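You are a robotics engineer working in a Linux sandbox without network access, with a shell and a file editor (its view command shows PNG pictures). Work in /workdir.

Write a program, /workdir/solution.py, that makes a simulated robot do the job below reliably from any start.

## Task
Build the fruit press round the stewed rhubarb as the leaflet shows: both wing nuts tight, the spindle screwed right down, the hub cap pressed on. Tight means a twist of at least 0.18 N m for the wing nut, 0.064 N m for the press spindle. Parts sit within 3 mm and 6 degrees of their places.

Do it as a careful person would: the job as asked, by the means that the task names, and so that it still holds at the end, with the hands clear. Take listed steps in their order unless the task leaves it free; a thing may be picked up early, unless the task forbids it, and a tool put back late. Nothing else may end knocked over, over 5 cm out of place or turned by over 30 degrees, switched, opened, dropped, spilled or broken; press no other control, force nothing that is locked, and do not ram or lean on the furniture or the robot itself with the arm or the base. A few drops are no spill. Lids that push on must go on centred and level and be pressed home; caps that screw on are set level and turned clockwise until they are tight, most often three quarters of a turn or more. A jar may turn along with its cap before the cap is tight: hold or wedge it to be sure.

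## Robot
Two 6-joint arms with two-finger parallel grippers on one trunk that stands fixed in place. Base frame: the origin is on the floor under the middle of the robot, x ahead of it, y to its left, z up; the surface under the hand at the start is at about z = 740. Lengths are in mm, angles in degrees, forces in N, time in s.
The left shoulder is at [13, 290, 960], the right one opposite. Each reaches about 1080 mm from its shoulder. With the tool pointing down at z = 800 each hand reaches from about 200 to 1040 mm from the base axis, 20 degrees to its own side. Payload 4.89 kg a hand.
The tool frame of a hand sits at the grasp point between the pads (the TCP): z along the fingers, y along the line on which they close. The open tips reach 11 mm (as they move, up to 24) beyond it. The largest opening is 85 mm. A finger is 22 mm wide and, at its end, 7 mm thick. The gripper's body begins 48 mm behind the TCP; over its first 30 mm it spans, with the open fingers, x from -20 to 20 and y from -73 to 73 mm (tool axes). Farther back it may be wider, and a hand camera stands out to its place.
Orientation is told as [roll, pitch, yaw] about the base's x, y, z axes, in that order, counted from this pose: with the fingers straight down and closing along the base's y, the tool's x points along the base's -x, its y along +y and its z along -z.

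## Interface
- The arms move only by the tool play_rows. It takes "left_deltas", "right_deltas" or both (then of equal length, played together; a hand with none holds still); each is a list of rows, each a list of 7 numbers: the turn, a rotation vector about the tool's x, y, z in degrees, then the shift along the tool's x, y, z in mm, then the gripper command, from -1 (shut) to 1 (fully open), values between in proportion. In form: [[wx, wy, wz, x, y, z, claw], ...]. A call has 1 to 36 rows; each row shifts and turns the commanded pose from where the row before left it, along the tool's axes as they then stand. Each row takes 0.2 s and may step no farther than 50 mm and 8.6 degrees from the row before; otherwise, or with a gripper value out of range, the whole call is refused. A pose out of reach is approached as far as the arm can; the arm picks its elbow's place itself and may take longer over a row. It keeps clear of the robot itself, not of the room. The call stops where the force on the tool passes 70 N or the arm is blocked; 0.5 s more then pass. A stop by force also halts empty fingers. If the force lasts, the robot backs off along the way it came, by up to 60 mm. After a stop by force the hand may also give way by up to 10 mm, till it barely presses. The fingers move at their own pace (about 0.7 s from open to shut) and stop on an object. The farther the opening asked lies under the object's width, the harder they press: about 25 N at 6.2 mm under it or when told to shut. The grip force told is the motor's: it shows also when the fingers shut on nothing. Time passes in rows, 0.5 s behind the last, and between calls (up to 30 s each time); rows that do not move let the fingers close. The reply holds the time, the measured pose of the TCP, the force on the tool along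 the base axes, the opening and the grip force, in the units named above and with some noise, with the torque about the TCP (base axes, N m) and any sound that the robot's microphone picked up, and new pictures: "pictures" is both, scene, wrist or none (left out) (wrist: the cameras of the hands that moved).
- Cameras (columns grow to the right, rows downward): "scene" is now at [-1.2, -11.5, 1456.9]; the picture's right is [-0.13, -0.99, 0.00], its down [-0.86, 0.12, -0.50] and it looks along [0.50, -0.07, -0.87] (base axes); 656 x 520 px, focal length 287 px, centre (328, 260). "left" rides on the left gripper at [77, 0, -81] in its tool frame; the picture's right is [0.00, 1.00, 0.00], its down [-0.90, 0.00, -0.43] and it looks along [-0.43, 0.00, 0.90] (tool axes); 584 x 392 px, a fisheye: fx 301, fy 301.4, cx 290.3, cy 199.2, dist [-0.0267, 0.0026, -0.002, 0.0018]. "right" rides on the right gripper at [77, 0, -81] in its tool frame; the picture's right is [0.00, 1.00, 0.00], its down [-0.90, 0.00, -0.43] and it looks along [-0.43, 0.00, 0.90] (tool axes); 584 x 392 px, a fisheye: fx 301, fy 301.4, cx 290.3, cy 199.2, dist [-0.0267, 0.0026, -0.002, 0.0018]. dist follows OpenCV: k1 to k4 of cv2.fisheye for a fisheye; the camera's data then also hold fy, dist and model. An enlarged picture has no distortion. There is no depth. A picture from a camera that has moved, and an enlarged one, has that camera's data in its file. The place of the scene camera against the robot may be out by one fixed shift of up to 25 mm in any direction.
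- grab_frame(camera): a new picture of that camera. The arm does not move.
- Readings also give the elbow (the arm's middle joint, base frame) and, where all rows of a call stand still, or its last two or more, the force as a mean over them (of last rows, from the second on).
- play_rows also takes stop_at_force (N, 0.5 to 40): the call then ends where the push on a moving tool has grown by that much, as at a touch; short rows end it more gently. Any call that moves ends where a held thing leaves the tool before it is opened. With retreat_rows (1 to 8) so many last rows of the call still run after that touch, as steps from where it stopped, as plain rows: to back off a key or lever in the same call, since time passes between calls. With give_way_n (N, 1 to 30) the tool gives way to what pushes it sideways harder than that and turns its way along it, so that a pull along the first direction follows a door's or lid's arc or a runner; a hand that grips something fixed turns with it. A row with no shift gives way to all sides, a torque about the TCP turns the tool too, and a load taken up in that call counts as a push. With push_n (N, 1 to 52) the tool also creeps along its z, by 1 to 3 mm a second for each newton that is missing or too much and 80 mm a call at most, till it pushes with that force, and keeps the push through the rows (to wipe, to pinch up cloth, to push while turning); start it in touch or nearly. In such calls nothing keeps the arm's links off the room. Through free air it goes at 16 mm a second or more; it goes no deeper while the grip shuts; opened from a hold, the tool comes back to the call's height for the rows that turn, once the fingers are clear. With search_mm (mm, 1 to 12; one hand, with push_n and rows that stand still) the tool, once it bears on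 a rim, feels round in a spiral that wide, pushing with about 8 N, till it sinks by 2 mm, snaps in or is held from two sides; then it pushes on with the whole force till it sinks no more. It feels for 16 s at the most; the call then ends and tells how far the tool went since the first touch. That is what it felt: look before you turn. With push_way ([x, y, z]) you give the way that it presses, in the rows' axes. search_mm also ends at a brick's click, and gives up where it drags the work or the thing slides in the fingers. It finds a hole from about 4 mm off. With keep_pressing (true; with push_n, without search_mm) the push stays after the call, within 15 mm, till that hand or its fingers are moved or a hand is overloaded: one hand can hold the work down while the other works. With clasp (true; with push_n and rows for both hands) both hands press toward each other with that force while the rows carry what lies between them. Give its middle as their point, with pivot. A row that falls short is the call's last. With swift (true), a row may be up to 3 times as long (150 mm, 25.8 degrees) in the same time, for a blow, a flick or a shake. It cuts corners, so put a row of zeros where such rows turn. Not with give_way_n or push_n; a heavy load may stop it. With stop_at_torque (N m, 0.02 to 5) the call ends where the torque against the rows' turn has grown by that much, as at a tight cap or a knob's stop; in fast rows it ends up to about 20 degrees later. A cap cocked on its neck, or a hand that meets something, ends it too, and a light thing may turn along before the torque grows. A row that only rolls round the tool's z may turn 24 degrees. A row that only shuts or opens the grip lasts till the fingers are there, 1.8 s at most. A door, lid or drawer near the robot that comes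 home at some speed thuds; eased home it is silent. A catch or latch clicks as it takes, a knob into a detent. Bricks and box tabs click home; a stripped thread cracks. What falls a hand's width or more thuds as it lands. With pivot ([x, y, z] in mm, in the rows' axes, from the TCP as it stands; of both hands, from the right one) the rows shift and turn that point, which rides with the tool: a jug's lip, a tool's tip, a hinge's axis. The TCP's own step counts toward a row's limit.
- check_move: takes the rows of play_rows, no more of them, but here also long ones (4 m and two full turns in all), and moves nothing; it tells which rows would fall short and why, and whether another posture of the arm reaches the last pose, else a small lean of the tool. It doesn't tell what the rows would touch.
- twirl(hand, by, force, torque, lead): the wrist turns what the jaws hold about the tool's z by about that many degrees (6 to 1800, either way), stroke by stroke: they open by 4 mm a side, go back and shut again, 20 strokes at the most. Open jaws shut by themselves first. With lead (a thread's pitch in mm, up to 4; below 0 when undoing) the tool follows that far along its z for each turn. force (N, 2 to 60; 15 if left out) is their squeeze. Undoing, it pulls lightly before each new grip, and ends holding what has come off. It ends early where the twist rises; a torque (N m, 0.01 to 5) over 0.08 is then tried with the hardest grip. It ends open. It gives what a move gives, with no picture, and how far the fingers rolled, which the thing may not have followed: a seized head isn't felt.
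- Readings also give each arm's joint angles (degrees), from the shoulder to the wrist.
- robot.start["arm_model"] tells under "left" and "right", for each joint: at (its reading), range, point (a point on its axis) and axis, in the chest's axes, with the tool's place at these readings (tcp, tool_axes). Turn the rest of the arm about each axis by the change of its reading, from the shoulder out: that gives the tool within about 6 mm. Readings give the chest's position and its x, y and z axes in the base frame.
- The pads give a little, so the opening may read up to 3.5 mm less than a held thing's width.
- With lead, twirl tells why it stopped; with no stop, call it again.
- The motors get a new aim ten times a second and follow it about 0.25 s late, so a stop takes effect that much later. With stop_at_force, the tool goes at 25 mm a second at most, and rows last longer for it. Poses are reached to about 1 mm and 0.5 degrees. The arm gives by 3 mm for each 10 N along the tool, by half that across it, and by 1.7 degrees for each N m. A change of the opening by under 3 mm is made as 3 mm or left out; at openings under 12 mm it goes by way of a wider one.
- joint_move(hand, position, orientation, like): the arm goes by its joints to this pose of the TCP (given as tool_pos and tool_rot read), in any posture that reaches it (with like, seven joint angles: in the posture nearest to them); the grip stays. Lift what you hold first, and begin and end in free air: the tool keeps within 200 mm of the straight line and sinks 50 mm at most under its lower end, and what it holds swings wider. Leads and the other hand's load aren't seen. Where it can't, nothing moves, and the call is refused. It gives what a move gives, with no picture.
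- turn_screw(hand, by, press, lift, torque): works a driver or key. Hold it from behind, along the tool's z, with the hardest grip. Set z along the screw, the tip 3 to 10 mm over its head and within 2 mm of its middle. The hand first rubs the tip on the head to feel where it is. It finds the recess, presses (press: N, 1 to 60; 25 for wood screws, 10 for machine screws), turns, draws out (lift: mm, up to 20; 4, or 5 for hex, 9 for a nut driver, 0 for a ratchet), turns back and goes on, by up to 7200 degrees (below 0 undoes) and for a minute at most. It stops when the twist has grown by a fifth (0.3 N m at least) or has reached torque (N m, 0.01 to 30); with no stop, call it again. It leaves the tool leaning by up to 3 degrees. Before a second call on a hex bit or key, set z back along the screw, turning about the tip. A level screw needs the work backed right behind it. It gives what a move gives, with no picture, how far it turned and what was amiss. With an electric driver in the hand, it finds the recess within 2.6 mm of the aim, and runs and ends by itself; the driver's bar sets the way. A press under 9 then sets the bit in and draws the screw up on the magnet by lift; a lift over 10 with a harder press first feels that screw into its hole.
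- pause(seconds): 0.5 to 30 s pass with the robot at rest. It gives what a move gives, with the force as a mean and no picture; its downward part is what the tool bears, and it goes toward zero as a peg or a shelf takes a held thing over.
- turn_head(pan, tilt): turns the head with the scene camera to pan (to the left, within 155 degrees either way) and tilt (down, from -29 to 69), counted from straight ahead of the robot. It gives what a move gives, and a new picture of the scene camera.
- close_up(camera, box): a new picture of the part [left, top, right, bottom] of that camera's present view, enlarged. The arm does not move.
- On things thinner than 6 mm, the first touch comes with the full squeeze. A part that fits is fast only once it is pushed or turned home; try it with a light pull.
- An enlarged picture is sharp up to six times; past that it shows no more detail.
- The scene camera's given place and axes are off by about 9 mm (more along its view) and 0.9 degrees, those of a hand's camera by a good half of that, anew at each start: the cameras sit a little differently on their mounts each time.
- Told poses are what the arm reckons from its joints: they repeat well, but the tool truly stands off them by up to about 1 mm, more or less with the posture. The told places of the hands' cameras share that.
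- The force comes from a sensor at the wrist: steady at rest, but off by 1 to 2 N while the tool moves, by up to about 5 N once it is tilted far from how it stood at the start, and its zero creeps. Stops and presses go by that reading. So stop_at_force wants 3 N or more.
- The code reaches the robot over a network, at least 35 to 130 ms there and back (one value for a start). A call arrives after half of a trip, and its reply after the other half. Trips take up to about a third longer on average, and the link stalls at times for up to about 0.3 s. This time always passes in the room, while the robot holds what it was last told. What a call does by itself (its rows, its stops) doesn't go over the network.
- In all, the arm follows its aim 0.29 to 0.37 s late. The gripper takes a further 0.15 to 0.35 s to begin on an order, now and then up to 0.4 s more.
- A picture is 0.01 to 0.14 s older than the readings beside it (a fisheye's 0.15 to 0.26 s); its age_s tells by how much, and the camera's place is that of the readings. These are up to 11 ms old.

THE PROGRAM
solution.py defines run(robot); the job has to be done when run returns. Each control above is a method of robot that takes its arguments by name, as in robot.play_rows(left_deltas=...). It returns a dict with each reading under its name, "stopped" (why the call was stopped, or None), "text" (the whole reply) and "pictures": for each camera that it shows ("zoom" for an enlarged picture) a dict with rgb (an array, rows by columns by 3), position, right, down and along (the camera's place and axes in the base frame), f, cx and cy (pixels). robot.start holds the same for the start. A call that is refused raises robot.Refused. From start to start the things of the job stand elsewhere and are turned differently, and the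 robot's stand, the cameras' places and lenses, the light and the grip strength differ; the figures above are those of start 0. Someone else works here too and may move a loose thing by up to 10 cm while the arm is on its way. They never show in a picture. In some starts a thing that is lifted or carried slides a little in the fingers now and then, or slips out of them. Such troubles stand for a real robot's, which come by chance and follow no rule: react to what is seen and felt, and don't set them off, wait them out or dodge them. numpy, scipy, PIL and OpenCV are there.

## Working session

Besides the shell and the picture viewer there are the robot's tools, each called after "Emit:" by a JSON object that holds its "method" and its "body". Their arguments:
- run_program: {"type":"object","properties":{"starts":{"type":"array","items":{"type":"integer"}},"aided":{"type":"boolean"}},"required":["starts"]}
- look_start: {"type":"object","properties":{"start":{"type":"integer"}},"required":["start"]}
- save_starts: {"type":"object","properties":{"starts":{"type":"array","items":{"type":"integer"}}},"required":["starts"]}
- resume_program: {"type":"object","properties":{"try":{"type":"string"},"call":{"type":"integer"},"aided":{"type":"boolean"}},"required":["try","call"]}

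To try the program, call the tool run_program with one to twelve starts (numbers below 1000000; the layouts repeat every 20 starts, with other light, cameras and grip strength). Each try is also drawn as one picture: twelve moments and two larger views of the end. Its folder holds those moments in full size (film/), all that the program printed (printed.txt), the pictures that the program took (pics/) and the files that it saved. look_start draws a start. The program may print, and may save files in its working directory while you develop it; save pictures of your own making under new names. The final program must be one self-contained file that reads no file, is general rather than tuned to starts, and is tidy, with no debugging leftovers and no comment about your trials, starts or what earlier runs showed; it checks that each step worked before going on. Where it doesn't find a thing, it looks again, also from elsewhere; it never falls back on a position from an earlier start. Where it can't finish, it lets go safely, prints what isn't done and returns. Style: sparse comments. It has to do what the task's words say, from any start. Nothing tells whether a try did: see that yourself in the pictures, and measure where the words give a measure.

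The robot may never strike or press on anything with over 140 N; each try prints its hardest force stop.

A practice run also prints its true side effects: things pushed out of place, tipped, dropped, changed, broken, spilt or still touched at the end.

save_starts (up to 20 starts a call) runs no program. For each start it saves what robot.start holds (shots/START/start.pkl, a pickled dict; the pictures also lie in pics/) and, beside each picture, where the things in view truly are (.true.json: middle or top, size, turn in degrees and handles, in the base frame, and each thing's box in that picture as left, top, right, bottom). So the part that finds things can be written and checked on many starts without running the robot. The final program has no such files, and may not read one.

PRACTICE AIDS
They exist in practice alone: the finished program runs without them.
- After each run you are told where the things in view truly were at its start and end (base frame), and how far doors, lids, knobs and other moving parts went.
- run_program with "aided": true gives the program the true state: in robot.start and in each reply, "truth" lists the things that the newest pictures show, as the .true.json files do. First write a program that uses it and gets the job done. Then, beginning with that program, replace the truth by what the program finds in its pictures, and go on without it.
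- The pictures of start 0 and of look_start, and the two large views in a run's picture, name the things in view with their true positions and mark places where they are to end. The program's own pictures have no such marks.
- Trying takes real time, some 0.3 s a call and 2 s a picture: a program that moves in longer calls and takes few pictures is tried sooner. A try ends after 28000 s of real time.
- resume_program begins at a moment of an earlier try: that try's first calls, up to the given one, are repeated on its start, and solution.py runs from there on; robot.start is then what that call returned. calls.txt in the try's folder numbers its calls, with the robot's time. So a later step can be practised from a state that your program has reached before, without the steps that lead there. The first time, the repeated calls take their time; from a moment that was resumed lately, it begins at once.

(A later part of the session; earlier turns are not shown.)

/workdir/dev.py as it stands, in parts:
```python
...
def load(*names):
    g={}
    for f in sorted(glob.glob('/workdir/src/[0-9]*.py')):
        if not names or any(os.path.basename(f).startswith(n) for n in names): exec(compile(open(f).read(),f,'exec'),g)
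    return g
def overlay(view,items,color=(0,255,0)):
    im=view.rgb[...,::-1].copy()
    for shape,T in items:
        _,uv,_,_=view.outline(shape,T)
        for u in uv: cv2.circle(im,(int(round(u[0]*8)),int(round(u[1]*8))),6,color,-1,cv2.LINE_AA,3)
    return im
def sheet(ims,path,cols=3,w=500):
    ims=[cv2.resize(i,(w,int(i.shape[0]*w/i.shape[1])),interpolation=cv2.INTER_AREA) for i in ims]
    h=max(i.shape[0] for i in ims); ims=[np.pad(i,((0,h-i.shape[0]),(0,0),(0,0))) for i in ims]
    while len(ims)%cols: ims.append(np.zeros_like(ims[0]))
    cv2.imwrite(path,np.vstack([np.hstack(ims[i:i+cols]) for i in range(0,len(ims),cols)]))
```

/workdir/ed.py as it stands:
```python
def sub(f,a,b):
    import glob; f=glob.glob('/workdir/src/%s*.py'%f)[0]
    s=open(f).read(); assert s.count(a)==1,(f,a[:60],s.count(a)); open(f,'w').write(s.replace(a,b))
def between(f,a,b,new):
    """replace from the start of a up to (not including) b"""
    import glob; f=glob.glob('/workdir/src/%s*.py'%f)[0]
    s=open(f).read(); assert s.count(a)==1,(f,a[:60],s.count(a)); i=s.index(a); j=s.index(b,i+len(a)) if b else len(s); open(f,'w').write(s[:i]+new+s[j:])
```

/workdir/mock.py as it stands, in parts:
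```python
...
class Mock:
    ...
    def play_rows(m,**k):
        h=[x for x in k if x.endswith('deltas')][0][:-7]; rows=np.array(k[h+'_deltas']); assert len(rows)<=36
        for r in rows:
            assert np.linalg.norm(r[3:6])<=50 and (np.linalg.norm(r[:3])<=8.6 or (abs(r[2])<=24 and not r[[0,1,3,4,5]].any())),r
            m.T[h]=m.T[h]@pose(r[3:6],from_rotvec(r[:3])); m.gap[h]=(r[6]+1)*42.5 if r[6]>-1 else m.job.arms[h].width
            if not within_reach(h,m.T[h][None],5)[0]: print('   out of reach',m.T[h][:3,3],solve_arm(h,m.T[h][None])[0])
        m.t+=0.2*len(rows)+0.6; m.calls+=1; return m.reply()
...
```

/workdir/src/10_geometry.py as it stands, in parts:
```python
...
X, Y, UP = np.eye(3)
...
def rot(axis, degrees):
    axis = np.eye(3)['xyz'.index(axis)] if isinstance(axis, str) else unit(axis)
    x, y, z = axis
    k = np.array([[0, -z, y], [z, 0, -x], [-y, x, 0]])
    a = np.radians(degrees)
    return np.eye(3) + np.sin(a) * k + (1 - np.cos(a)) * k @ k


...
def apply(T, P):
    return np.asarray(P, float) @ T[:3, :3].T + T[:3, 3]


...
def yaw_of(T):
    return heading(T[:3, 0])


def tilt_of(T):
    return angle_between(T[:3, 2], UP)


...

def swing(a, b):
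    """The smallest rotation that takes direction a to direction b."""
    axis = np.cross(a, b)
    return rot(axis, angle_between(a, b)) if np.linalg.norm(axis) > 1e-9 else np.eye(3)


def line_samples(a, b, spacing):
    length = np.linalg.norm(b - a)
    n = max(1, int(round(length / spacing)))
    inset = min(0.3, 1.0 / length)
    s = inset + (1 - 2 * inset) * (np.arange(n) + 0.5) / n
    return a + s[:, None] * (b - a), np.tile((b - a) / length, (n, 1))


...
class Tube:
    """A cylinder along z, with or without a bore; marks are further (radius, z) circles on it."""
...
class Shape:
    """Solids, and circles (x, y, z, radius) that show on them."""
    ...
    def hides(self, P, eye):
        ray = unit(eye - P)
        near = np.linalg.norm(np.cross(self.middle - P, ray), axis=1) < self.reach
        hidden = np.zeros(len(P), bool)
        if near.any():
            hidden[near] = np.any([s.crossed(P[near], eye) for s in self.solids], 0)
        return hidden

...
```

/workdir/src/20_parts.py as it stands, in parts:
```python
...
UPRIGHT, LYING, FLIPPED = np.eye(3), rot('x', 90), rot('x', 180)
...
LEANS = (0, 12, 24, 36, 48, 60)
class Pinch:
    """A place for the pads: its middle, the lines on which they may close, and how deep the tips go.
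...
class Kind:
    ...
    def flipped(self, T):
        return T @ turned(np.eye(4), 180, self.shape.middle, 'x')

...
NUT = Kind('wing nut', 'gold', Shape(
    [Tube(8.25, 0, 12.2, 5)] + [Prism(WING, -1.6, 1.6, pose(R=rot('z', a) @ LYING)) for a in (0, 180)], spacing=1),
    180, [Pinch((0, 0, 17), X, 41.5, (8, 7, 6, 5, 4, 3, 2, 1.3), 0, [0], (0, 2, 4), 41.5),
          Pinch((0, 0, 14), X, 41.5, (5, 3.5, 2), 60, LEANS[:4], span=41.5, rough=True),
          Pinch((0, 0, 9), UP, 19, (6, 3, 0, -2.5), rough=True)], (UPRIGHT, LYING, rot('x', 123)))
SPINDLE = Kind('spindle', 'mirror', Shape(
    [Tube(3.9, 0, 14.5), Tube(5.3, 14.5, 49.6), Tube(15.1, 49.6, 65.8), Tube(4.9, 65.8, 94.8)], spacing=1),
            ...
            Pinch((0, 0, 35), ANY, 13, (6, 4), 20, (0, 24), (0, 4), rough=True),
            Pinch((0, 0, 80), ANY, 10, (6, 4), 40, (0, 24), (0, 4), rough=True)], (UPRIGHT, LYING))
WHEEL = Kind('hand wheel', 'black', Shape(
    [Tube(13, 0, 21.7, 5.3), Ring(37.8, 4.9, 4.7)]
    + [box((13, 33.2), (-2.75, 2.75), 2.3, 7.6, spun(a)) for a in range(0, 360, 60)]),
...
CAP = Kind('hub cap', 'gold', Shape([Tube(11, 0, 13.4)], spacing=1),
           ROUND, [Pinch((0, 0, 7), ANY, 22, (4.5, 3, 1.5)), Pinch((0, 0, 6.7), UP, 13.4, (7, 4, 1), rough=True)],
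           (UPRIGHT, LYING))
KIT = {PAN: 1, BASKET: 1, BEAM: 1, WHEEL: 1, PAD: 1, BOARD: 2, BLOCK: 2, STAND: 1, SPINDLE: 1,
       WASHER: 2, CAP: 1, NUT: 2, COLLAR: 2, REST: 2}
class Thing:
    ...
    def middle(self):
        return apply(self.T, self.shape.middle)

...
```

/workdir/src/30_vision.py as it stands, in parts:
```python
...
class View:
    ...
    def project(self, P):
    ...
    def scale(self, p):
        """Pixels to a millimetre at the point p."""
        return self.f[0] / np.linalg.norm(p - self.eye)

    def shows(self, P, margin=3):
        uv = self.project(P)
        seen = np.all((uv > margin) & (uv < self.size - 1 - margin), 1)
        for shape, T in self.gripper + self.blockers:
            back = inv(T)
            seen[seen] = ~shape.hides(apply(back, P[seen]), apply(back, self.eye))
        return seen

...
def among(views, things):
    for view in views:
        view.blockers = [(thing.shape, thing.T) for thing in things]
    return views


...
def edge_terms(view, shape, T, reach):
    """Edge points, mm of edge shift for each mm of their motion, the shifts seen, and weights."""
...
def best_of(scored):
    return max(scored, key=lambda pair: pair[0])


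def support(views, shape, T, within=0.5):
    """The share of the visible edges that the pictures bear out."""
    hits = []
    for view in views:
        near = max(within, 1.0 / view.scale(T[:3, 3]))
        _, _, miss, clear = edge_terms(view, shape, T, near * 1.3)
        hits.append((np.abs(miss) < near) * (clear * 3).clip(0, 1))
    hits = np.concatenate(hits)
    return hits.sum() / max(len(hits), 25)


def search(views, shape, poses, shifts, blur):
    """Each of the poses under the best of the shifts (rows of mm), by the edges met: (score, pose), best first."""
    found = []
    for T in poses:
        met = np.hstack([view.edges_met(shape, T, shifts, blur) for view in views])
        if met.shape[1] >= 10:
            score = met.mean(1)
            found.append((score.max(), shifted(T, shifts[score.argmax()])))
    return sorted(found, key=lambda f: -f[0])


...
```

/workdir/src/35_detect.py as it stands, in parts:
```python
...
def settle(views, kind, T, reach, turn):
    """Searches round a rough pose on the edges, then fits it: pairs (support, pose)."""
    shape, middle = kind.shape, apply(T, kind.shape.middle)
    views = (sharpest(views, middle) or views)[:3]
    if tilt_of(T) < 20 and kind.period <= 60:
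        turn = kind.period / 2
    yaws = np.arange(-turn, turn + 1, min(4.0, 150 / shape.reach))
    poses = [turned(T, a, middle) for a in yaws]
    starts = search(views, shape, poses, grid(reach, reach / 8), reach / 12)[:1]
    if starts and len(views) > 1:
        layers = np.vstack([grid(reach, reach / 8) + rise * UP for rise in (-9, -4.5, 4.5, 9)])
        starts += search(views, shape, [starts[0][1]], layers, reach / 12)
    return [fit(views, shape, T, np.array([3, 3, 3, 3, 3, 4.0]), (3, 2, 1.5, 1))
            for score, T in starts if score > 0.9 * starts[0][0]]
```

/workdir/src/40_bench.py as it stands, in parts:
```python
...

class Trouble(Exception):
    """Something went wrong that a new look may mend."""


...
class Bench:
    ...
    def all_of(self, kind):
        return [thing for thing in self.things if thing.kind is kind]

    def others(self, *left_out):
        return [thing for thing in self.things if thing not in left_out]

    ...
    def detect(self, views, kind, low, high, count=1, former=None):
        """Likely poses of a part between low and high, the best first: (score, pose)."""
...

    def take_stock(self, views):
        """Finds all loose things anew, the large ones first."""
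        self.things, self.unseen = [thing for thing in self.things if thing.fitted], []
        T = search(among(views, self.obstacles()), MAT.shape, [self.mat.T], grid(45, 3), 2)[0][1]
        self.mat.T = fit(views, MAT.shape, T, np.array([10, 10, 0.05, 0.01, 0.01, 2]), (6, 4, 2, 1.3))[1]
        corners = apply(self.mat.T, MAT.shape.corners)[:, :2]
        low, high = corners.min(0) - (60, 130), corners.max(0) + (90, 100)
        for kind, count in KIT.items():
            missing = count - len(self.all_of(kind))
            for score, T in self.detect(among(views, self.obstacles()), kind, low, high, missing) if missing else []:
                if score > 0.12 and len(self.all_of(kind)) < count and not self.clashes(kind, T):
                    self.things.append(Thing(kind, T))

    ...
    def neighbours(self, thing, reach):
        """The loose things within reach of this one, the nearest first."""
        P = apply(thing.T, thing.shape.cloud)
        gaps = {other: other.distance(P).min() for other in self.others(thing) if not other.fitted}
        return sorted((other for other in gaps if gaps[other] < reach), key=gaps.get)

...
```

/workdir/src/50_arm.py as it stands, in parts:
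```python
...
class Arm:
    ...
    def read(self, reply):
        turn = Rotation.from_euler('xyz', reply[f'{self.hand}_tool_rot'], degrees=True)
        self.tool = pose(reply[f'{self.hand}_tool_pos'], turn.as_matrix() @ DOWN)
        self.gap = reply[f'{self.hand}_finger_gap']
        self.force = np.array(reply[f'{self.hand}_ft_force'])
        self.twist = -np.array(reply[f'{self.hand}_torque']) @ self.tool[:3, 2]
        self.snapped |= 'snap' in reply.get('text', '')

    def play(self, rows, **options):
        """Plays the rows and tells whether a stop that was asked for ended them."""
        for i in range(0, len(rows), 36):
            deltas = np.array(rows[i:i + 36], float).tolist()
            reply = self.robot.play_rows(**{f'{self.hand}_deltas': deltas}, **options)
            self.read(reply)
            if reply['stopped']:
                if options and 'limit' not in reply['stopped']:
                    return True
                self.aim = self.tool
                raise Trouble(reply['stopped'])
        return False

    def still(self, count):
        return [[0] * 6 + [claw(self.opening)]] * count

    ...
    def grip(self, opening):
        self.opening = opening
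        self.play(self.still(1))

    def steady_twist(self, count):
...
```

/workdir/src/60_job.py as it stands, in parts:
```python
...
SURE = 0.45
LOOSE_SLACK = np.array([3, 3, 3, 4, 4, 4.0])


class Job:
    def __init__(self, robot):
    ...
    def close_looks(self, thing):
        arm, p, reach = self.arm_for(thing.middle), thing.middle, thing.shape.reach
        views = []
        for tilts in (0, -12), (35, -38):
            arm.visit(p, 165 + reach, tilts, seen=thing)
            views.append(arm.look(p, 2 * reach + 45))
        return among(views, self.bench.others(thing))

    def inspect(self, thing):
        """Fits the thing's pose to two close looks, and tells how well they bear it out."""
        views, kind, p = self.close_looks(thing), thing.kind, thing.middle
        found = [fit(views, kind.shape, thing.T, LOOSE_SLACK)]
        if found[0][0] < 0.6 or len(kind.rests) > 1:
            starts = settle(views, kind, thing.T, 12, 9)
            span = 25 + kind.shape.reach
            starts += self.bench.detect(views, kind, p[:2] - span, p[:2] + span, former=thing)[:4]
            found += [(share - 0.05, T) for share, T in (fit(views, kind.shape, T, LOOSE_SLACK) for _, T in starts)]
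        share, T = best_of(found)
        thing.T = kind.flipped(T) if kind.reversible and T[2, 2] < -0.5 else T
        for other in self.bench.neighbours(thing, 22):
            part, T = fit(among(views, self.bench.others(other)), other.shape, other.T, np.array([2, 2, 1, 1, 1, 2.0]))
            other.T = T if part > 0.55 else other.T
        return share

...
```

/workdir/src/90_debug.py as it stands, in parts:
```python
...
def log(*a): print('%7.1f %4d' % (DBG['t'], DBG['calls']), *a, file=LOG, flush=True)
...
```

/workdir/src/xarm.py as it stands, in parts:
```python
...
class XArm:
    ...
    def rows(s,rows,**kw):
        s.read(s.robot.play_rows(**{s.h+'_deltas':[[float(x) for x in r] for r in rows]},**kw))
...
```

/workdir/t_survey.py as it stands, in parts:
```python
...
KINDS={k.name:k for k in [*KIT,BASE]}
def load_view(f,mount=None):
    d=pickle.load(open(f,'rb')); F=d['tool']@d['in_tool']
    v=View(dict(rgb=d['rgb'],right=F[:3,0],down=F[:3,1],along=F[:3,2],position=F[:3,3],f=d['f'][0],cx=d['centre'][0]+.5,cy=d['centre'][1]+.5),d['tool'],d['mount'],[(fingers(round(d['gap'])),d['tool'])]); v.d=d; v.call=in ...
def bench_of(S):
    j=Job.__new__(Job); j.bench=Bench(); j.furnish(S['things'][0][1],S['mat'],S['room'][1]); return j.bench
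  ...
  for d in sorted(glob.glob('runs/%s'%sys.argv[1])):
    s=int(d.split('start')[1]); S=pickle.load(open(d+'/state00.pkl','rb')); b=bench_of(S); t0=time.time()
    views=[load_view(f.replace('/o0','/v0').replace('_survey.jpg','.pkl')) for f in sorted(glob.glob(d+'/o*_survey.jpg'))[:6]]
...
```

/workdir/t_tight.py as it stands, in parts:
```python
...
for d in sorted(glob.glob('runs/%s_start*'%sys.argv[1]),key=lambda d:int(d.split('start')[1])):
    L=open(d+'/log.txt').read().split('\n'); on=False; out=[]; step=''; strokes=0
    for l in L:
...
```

View /workdir/pics/m.png

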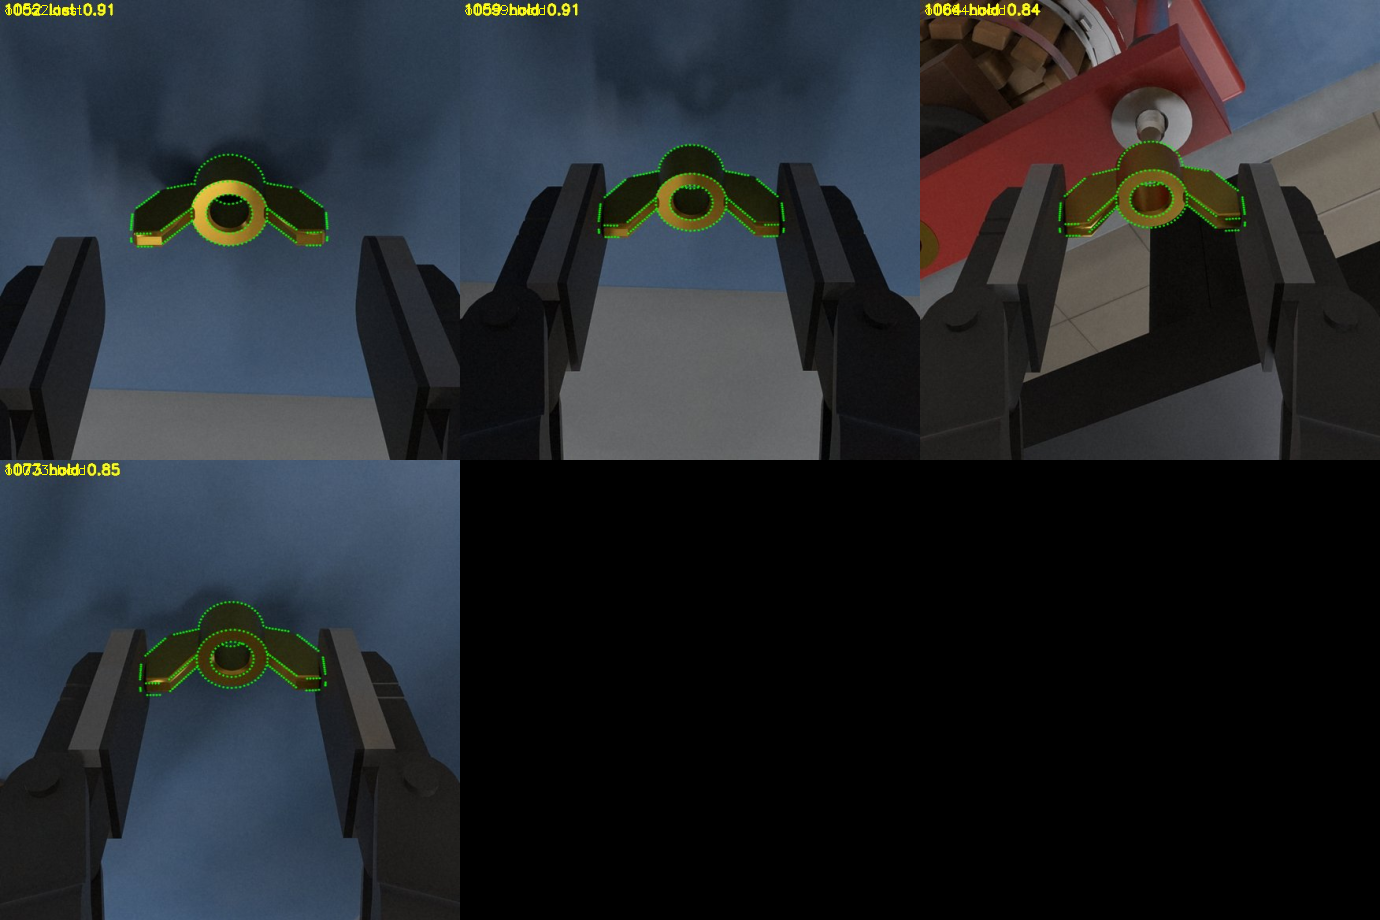

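```bash
cd /workdir && cp -r src src_018 && cat ed.py && python3 - <<'E'
from ed import *
# geometry: drop unused helper
between('10','def swing(a, b):','def line_samples','')
# arm
between('50','    def play(self, rows, **options):','    def still(self',
'''    def send(self, rows, **options):
        reply = self.robot.play_rows(**{f'{self.hand}_deltas': np.array(rows, float).tolist()}, **options)
        self.read(reply)
        return reply['stopped']

    def play(self, rows, **options):
        """Plays the rows and tells whether a stop that was asked for ended them."""
        for i in range(0, len(rows), 36):
            stop = self.send(rows[i:i + 36], **options)
            if stop:
                if 'left the tool' in stop:
                    self.grip(self.opening)
                if options and 'limit' not in stop:
                    return True
                self.aim = self.tool
                raise Trouble(stop)
        return False

''')
sub('50','''        self.opening = opening
        self.play(self.still(1))
''','''        """A light part that rattles between the pads halts the fingers, so they are told again."""
        self.opening = opening
        for _ in range(3):
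            if not self.send(self.still(1)):
                break
            self.aim = self.tool
''')
# parts
sub('20','''    180, [Pinch((0, 0, 17), X, 41.5, (8, 7, 6, 5, 4, 3, 2, 1.3), 0, [0], (0, 2, 4), 41.5),
          Pinch((0, 0, 14), X, 41.5, (5, 3.5, 2), 60, LEANS[:4], span=41.5, rough=True),
          Pinch((0, 0, 9), UP, 19, (6, 3, 0, -2.5), rough=True)], (UPRIGHT, LYING, rot('x', 123)))
''','''    180, [Pinch((0, 0, 17), X, 41.5, (8, 7, 6, 5, 4, 3, 2, 1.3), 0, [0], (0, 2, 4), 41.5),
          Pinch((0, 0, 9), UP, 19, (6, 5), 0, LEANS[:2], (0, 2), rough=True)], (UPRIGHT, LYING, rot('x', 123)))
WING_FACES = Pinch((0, 0, 12), X, 24, [-1.6])
''')
sub('20','''           (UPRIGHT, LYING))
KIT''','''           (UPRIGHT, LYING))
CAP_MOUTH = Shape([Tube(11, 0, 13.4, drawn=False)], [(0, 0, 0, 5.1)], 1)
KIT''')
# vision
between('30','def support(views','def search(',
'''def borne_out(views, shape, T, within=0.5):
    """For each visible edge point, how well the pictures bear it out (0 to 1)."""
    hits = []
    for view in views:
        near = max(within, 1.0 / view.scale(T[:3, 3]))
        _, _, miss, clear = edge_terms(view, shape, T, near * 1.3)
        hits.append((np.abs(miss) < near) * (clear * 3).clip(0, 1))
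    return np.concatenate(hits)


def support(views, shape, T):
    hits = borne_out(views, shape, T)
    return hits.sum() / max(len(hits), 25)


def exposure(views, shape, T):
    """The share of the shape that nothing else hides."""
    return np.mean([view.shows(apply(T, shape.cloud)) for view in views])


''')
sub('30','def borne_out(views, shape, T, within=0.5):','def borne_out(views, shape, T):')
sub('30','near = max(within, 1.0','near = max(0.5, 1.0')
sub('35','    if tilt_of(T) < 20 and kind.period <= 60:\n','    if tilt_of(T) < 20 and (kind.period <= 60 or kind is NUT):\n')
sub('40','''    def take_stock(self, views):''','''    def identify(self, views, thing):
        """The pose of a thing in close views of where it is thought to be: (support, pose)."""
        kind, shape, xy = thing.kind, thing.shape, thing.middle[:2]
        found = [fit(views, shape, thing.T, LOOSE_SLACK)]
        if found[0][0] < 0.6 or len(kind.rests) > 1:
            span = 25 + shape.reach
            starts = settle(views, kind, thing.T, 12, 9) + self.detect(views, kind, xy - span, xy + span, 1, thing)[:4]
            for share, T in (fit(views, shape, T, LOOSE_SLACK) for _, T in starts):
                found.append((share * min(1, exposure(views, shape, T) / 0.4) - 0.05, T))
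        share, T = best_of(found)
        if kind is CAP:
            T = max(T, kind.flipped(T), key=lambda way: np.sum(borne_out(views, CAP_MOUTH, way) - 0.45))
        return share, kind.flipped(T) if kind.reversible and T[2, 2] < -0.5 else T

    def take_stock(self, views):''')
sub('40','''class Trouble(Exception):''','''LOOSE_SLACK = np.array([3, 3, 3, 4, 4, 4.0])


class Trouble(Exception):''')
sub('60','LOOSE_SLACK = np.array([3, 3, 3, 4, 4, 4.0])\n','')
between('60','        views, kind, p = self.close_looks(thing)','        for other in self.bench.neighbours(thing, 22)',
'''        views = self.close_looks(thing)
        share, thing.T = self.bench.identify(views, thing)
''')
E
cat > t_insp.py <<'E'
"""t_insp.py RUNGLOB kindword... : replay the inspections with the present code"""
from t_survey import *
import re
for d in sorted(glob.glob('runs/%s'%sys.argv[1])):
    S=pickle.load(open(d+'/state00.pkl','rb')); files=sorted(glob.glob(d+'/v*.pkl'))
    for line in open(d+'/log.txt'):
        m=re.match(r'\s*[\d.]+\s+(\d+) inspect (.*?) (-?\d\.\d\d) \[(.*?)\] tilt ([\d.]+) yaw (-?[\d.]+) moved ([\d.]+) ([\d.]+)',line)
        if not m or m[2].split()[-1] not in sys.argv[2:]: continue
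        c=int(m[1]); kind=KINDS[m[2]]; i=files.index(d+'/v%04d.pkl'%c)
        if 'bad' in sys.argv and float(m[3])>0.8: continue
        views=[load_view(f) for f in files[i-1:i+1]]; v=views[0]; b=bench_of(S); b.unseen=[]; b.mat.T=v.d['mat']; b.things=[]
        for n,T,fitted in v.d['things']: b.things.append(Thing(KINDS[n],T)); b.things[-1].fitted=fitted
        b.base=b.things[0]
        thing=min(b.all_of(kind),key=lambda t:np.linalg.norm(v.project(t.middle)-v.size/2))
        t0=time.time(); share,T=b.identify(among(views,b.others(thing)),thing)
        old=np.array(m[4].split(),float); dp=np.linalg.norm(T[:3,3]-old)
        diff=dp>1.5 or abs(share-float(m[3]))>0.05
        if diff or share<0.8 or 'all' in sys.argv:
            print(d[-2:],c,kind.name,'old',m[3],old,'t',m[5],'y',m[6],'| new %.2f'%share,T[:3,3].round(1),'t %.0f y %.0f'%(tilt_of(T),yaw_of(T)),'DIFF' if diff else '','%.1fs'%(time.time()-t0),flush=True)
            if 'draw' in sys.argv: sheet([overlay(x,[(kind.shape,T)]) for x in views],'pics/i%s_%d.png'%(d[-2:],c),2,300)
E
export OMP_NUM_THREADS=1; timeout 550 python3 t_insp.py '018*' nut cap bad draw
```

```text
def sub(f,a,b):
    import glob; f=glob.glob('/workdir/src/%s*.py'%f)[0]
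    s=open(f).read(); assert s.count(a)==1,(f,a[:60],s.count(a)); open(f,'w').write(s.replace(a,b))
def between(f,a,b,new):
    """replace from the start of a up to (not including) b"""
    import glob; f=glob.glob('/workdir/src/%s*.py'%f)[0]
    s=open(f).read(); assert s.count(a)==1,(f,a[:60],s.count(a)); i=s.index(a); j=s.index(b,i+len(a)) if b else len(s); open(f,'w').write(s[:i]+new+s[j:])
81 718 wing nut old 0.69 [423.1  35.5 782.2] t 89.8 y 104.6 | new 0.91 [439.3  39.8 922.5] t 2 y -125 DIFF 5.8s
81 729 wing nut old 0.42 [436.3  35.  772.7] t 90.1 y 112.2 | new 0.36 [429.4  35.4 782. ] t 87 y 111 DIFF 0.5s
81 761 wing nut old 0.62 [ 447.6 -474.1  742.1] t 84.0 y 21.3 | new 0.62 [ 447.6 -474.1  742.1] t 84 y 21  0.5s
81 779 wing nut old 0.62 [ 447.6 -474.2  741.9] t 85.0 y 21.1 | new 0.62 [ 447.6 -474.2  741.9] t 85 y 21  0.5s
81 797 wing nut old 0.66 [ 447.4 -474.4  739.8] t 82.3 y 21.9 | new 0.64 [ 447.5 -473.9  741.4] t 86 y 21 DIFF 0.3s
81 815 wing nut old 0.69 [ 448.2 -473.6  739.7] t 82.6 y 20.2 | new 0.69 [ 448.2 -473.6  739.7] t 83 y 20  0.5s
81 833 wing nut old 0.60 [ 448.2 -473.7  741.2] t 84.4 y 19.8 | new 0.60 [ 448.2 -473.7  741.2] t 84 y 20  0.3s
81 851 wing nut old 0.60 [ 448.2 -473.8  741.6] t 84.9 y 19.9 | new 0.60 [ 448.2 -473.8  741.6] t 85 y 20  0.3s
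81 869 wing nut old 0.65 [ 448.1 -473.8  740.7] t 85.4 y 20.4 | new 0.98 [ 448.8 -476.   753.6] t 124 y 21 DIFF 0.4s
81 893 wing nut old 0.67 [ 448.  -473.8  740.4] t 85.1 y 20.4 | new 0.99 [ 448.8 -476.   753.8] t 124 y 21 DIFF 0.4s
81 905 wing nut old 0.66 [ 447.7 -474.   740.5] t 84.7 y 21.0 | new 0.66 [ 447.7 -474.   740.5] t 85 y 21  0.3s
81 917 wing nut old 0.60 [ 448.8 -473.9  739.2] t 85.7 y 18.6 | new 0.60 [ 448.8 -473.9  739.2] t 86 y 19  0.4s
81 929 wing nut old 0.54 [ 449.4 -473.4  740.6] t 87.1 y 17.8 | new 0.54 [ 449.4 -473.4  740.6] t 87 y 18  0.5s
81 941 wing nut old 0.59 [ 449.4 -473.5  741.4] t 88.5 y 17.3 | new 0.59 [ 449.4 -473.5  741.4] t 88 y 17  0.3s
81 953 wing nut old 0.60 [ 449.6 -473.8  741.2] t 89.2 y 17.3 | new 0.60 [ 449.6 -473.8  741.2] t 89 y 17  0.3s
81 965 wing nut old 0.61 [ 449.1 -473.8  741. ] t 90.5 y 17.7 | new 0.61 [ 449.1 -473.8  741. ] t 90 y 18  0.3s
81 977 wing nut old 0.65 [ 449.1 -473.8  741.1] t 91.4 y 18.3 | new 0.65 [ 449.1 -473.8  741.1] t 91 y 18  0.3s
81 989 wing nut old 0.68 [ 449.  -473.8  742. ] t 91.8 y 17.8 | new 0.68 [ 449.  -473.8  742. ] t 92 y 18  0.4s
81 1233 hub cap old 0.04 [ 568.4 -481.7  743. ] t 0.7 y -0.1 | new 0.04 [ 568.4 -481.7  743. ] t 1 y -0  0.2s
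82 689 wing nut old 0.65 [339.5  89.3 921.8] t 6.9 y 107.1 | new 0.86 [341.1  89.6 921.9] t 3 y 101 DIFF 5.9s
85 553 wing nut old 0.63 [ 419.1 -398.4  748. ] t 2.6 y 70.7 | new 0.92 [ 418.9 -397.9  748.4] t 0 y 81 DIFF 4.9s
87 724 wing nut old 0.58 [339.6  89.6 921.5] t 2.1 y -137.2 | new 0.91 [339.4  90.3 921.9] t 1 y 64 DIFF 6.9s
88 642 wing nut old 0.64 [436.8  92.1 927.2] t 1.5 y 56.9 | new 0.89 [439.9  89.9 921.8] t 3 y 56 DIFF 6.9s
88 690 wing nut old 0.67 [437.2  92.3 927.3] t 1.0 y 54.6 | new 0.90 [440.1  90.2 921.7] t 1 y 55 DIFF 7.0s
88 784 wing nut old 0.51 [ 480.2 -384.1  749.5] t 0.3 y 56.3 | new 0.91 [ 480.3 -384.2  749.3] t 0 y 77 DIFF 4.8s
90 669 wing nut old 0.58 [389.1  90.  922.4] t 2.0 y -142.4 | new 0.89 [388.9  90.1 922.6] t 1 y -122 DIFF 4.8s
90 766 wing nut old 0.35 [ 458.  -394.8  759.3] t 0.8 y -8.7 | new 0.12 [ 454.4 -386.2  754.7] t 2 y -27 DIFF 1.1s
94 500 wing nut old 0.44 [ 422.3 -455.   749. ] t 3.6 y -7.9 | new 0.87 [ 422.  -454.7  749.1] t 2 y 125 DIFF 4.8s
94 529 wing nut old 0.46 [ 380.1 -527.   737.5] t 2.8 y 18.3 | new 0.46 [ 379.6 -527.2  738.7] t 3 y 20  1.7s
94 546 wing nut old 0.37 [ 378.5 -537.1  740.3] t 4.1 y -3.1 | new 0.38 [ 389.2 -525.4  737.4] t 0 y 13 DIFF 4.7s
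94 575 wing nut old 0.48 [ 422.3 -453.8  749.4] t 2.3 y -8.6 | new 0.91 [ 421.9 -453.9  749.4] t 2 y -55 DIFF 3.6s
94 745 wing nut old 0.57 [390.  -10.3 921.8] t 3.1 y 48.0 | new 0.91 [390.   -9.7 921.9] t 1 y 62 DIFF 7.0s
96 673 wing nut old 0.05 [ 384.4 -483.6  751.4] t 89.2 y 178.3 | new 0.05 [ 384.4 -483.6  751.4] t 89 y 178  0.4s
```

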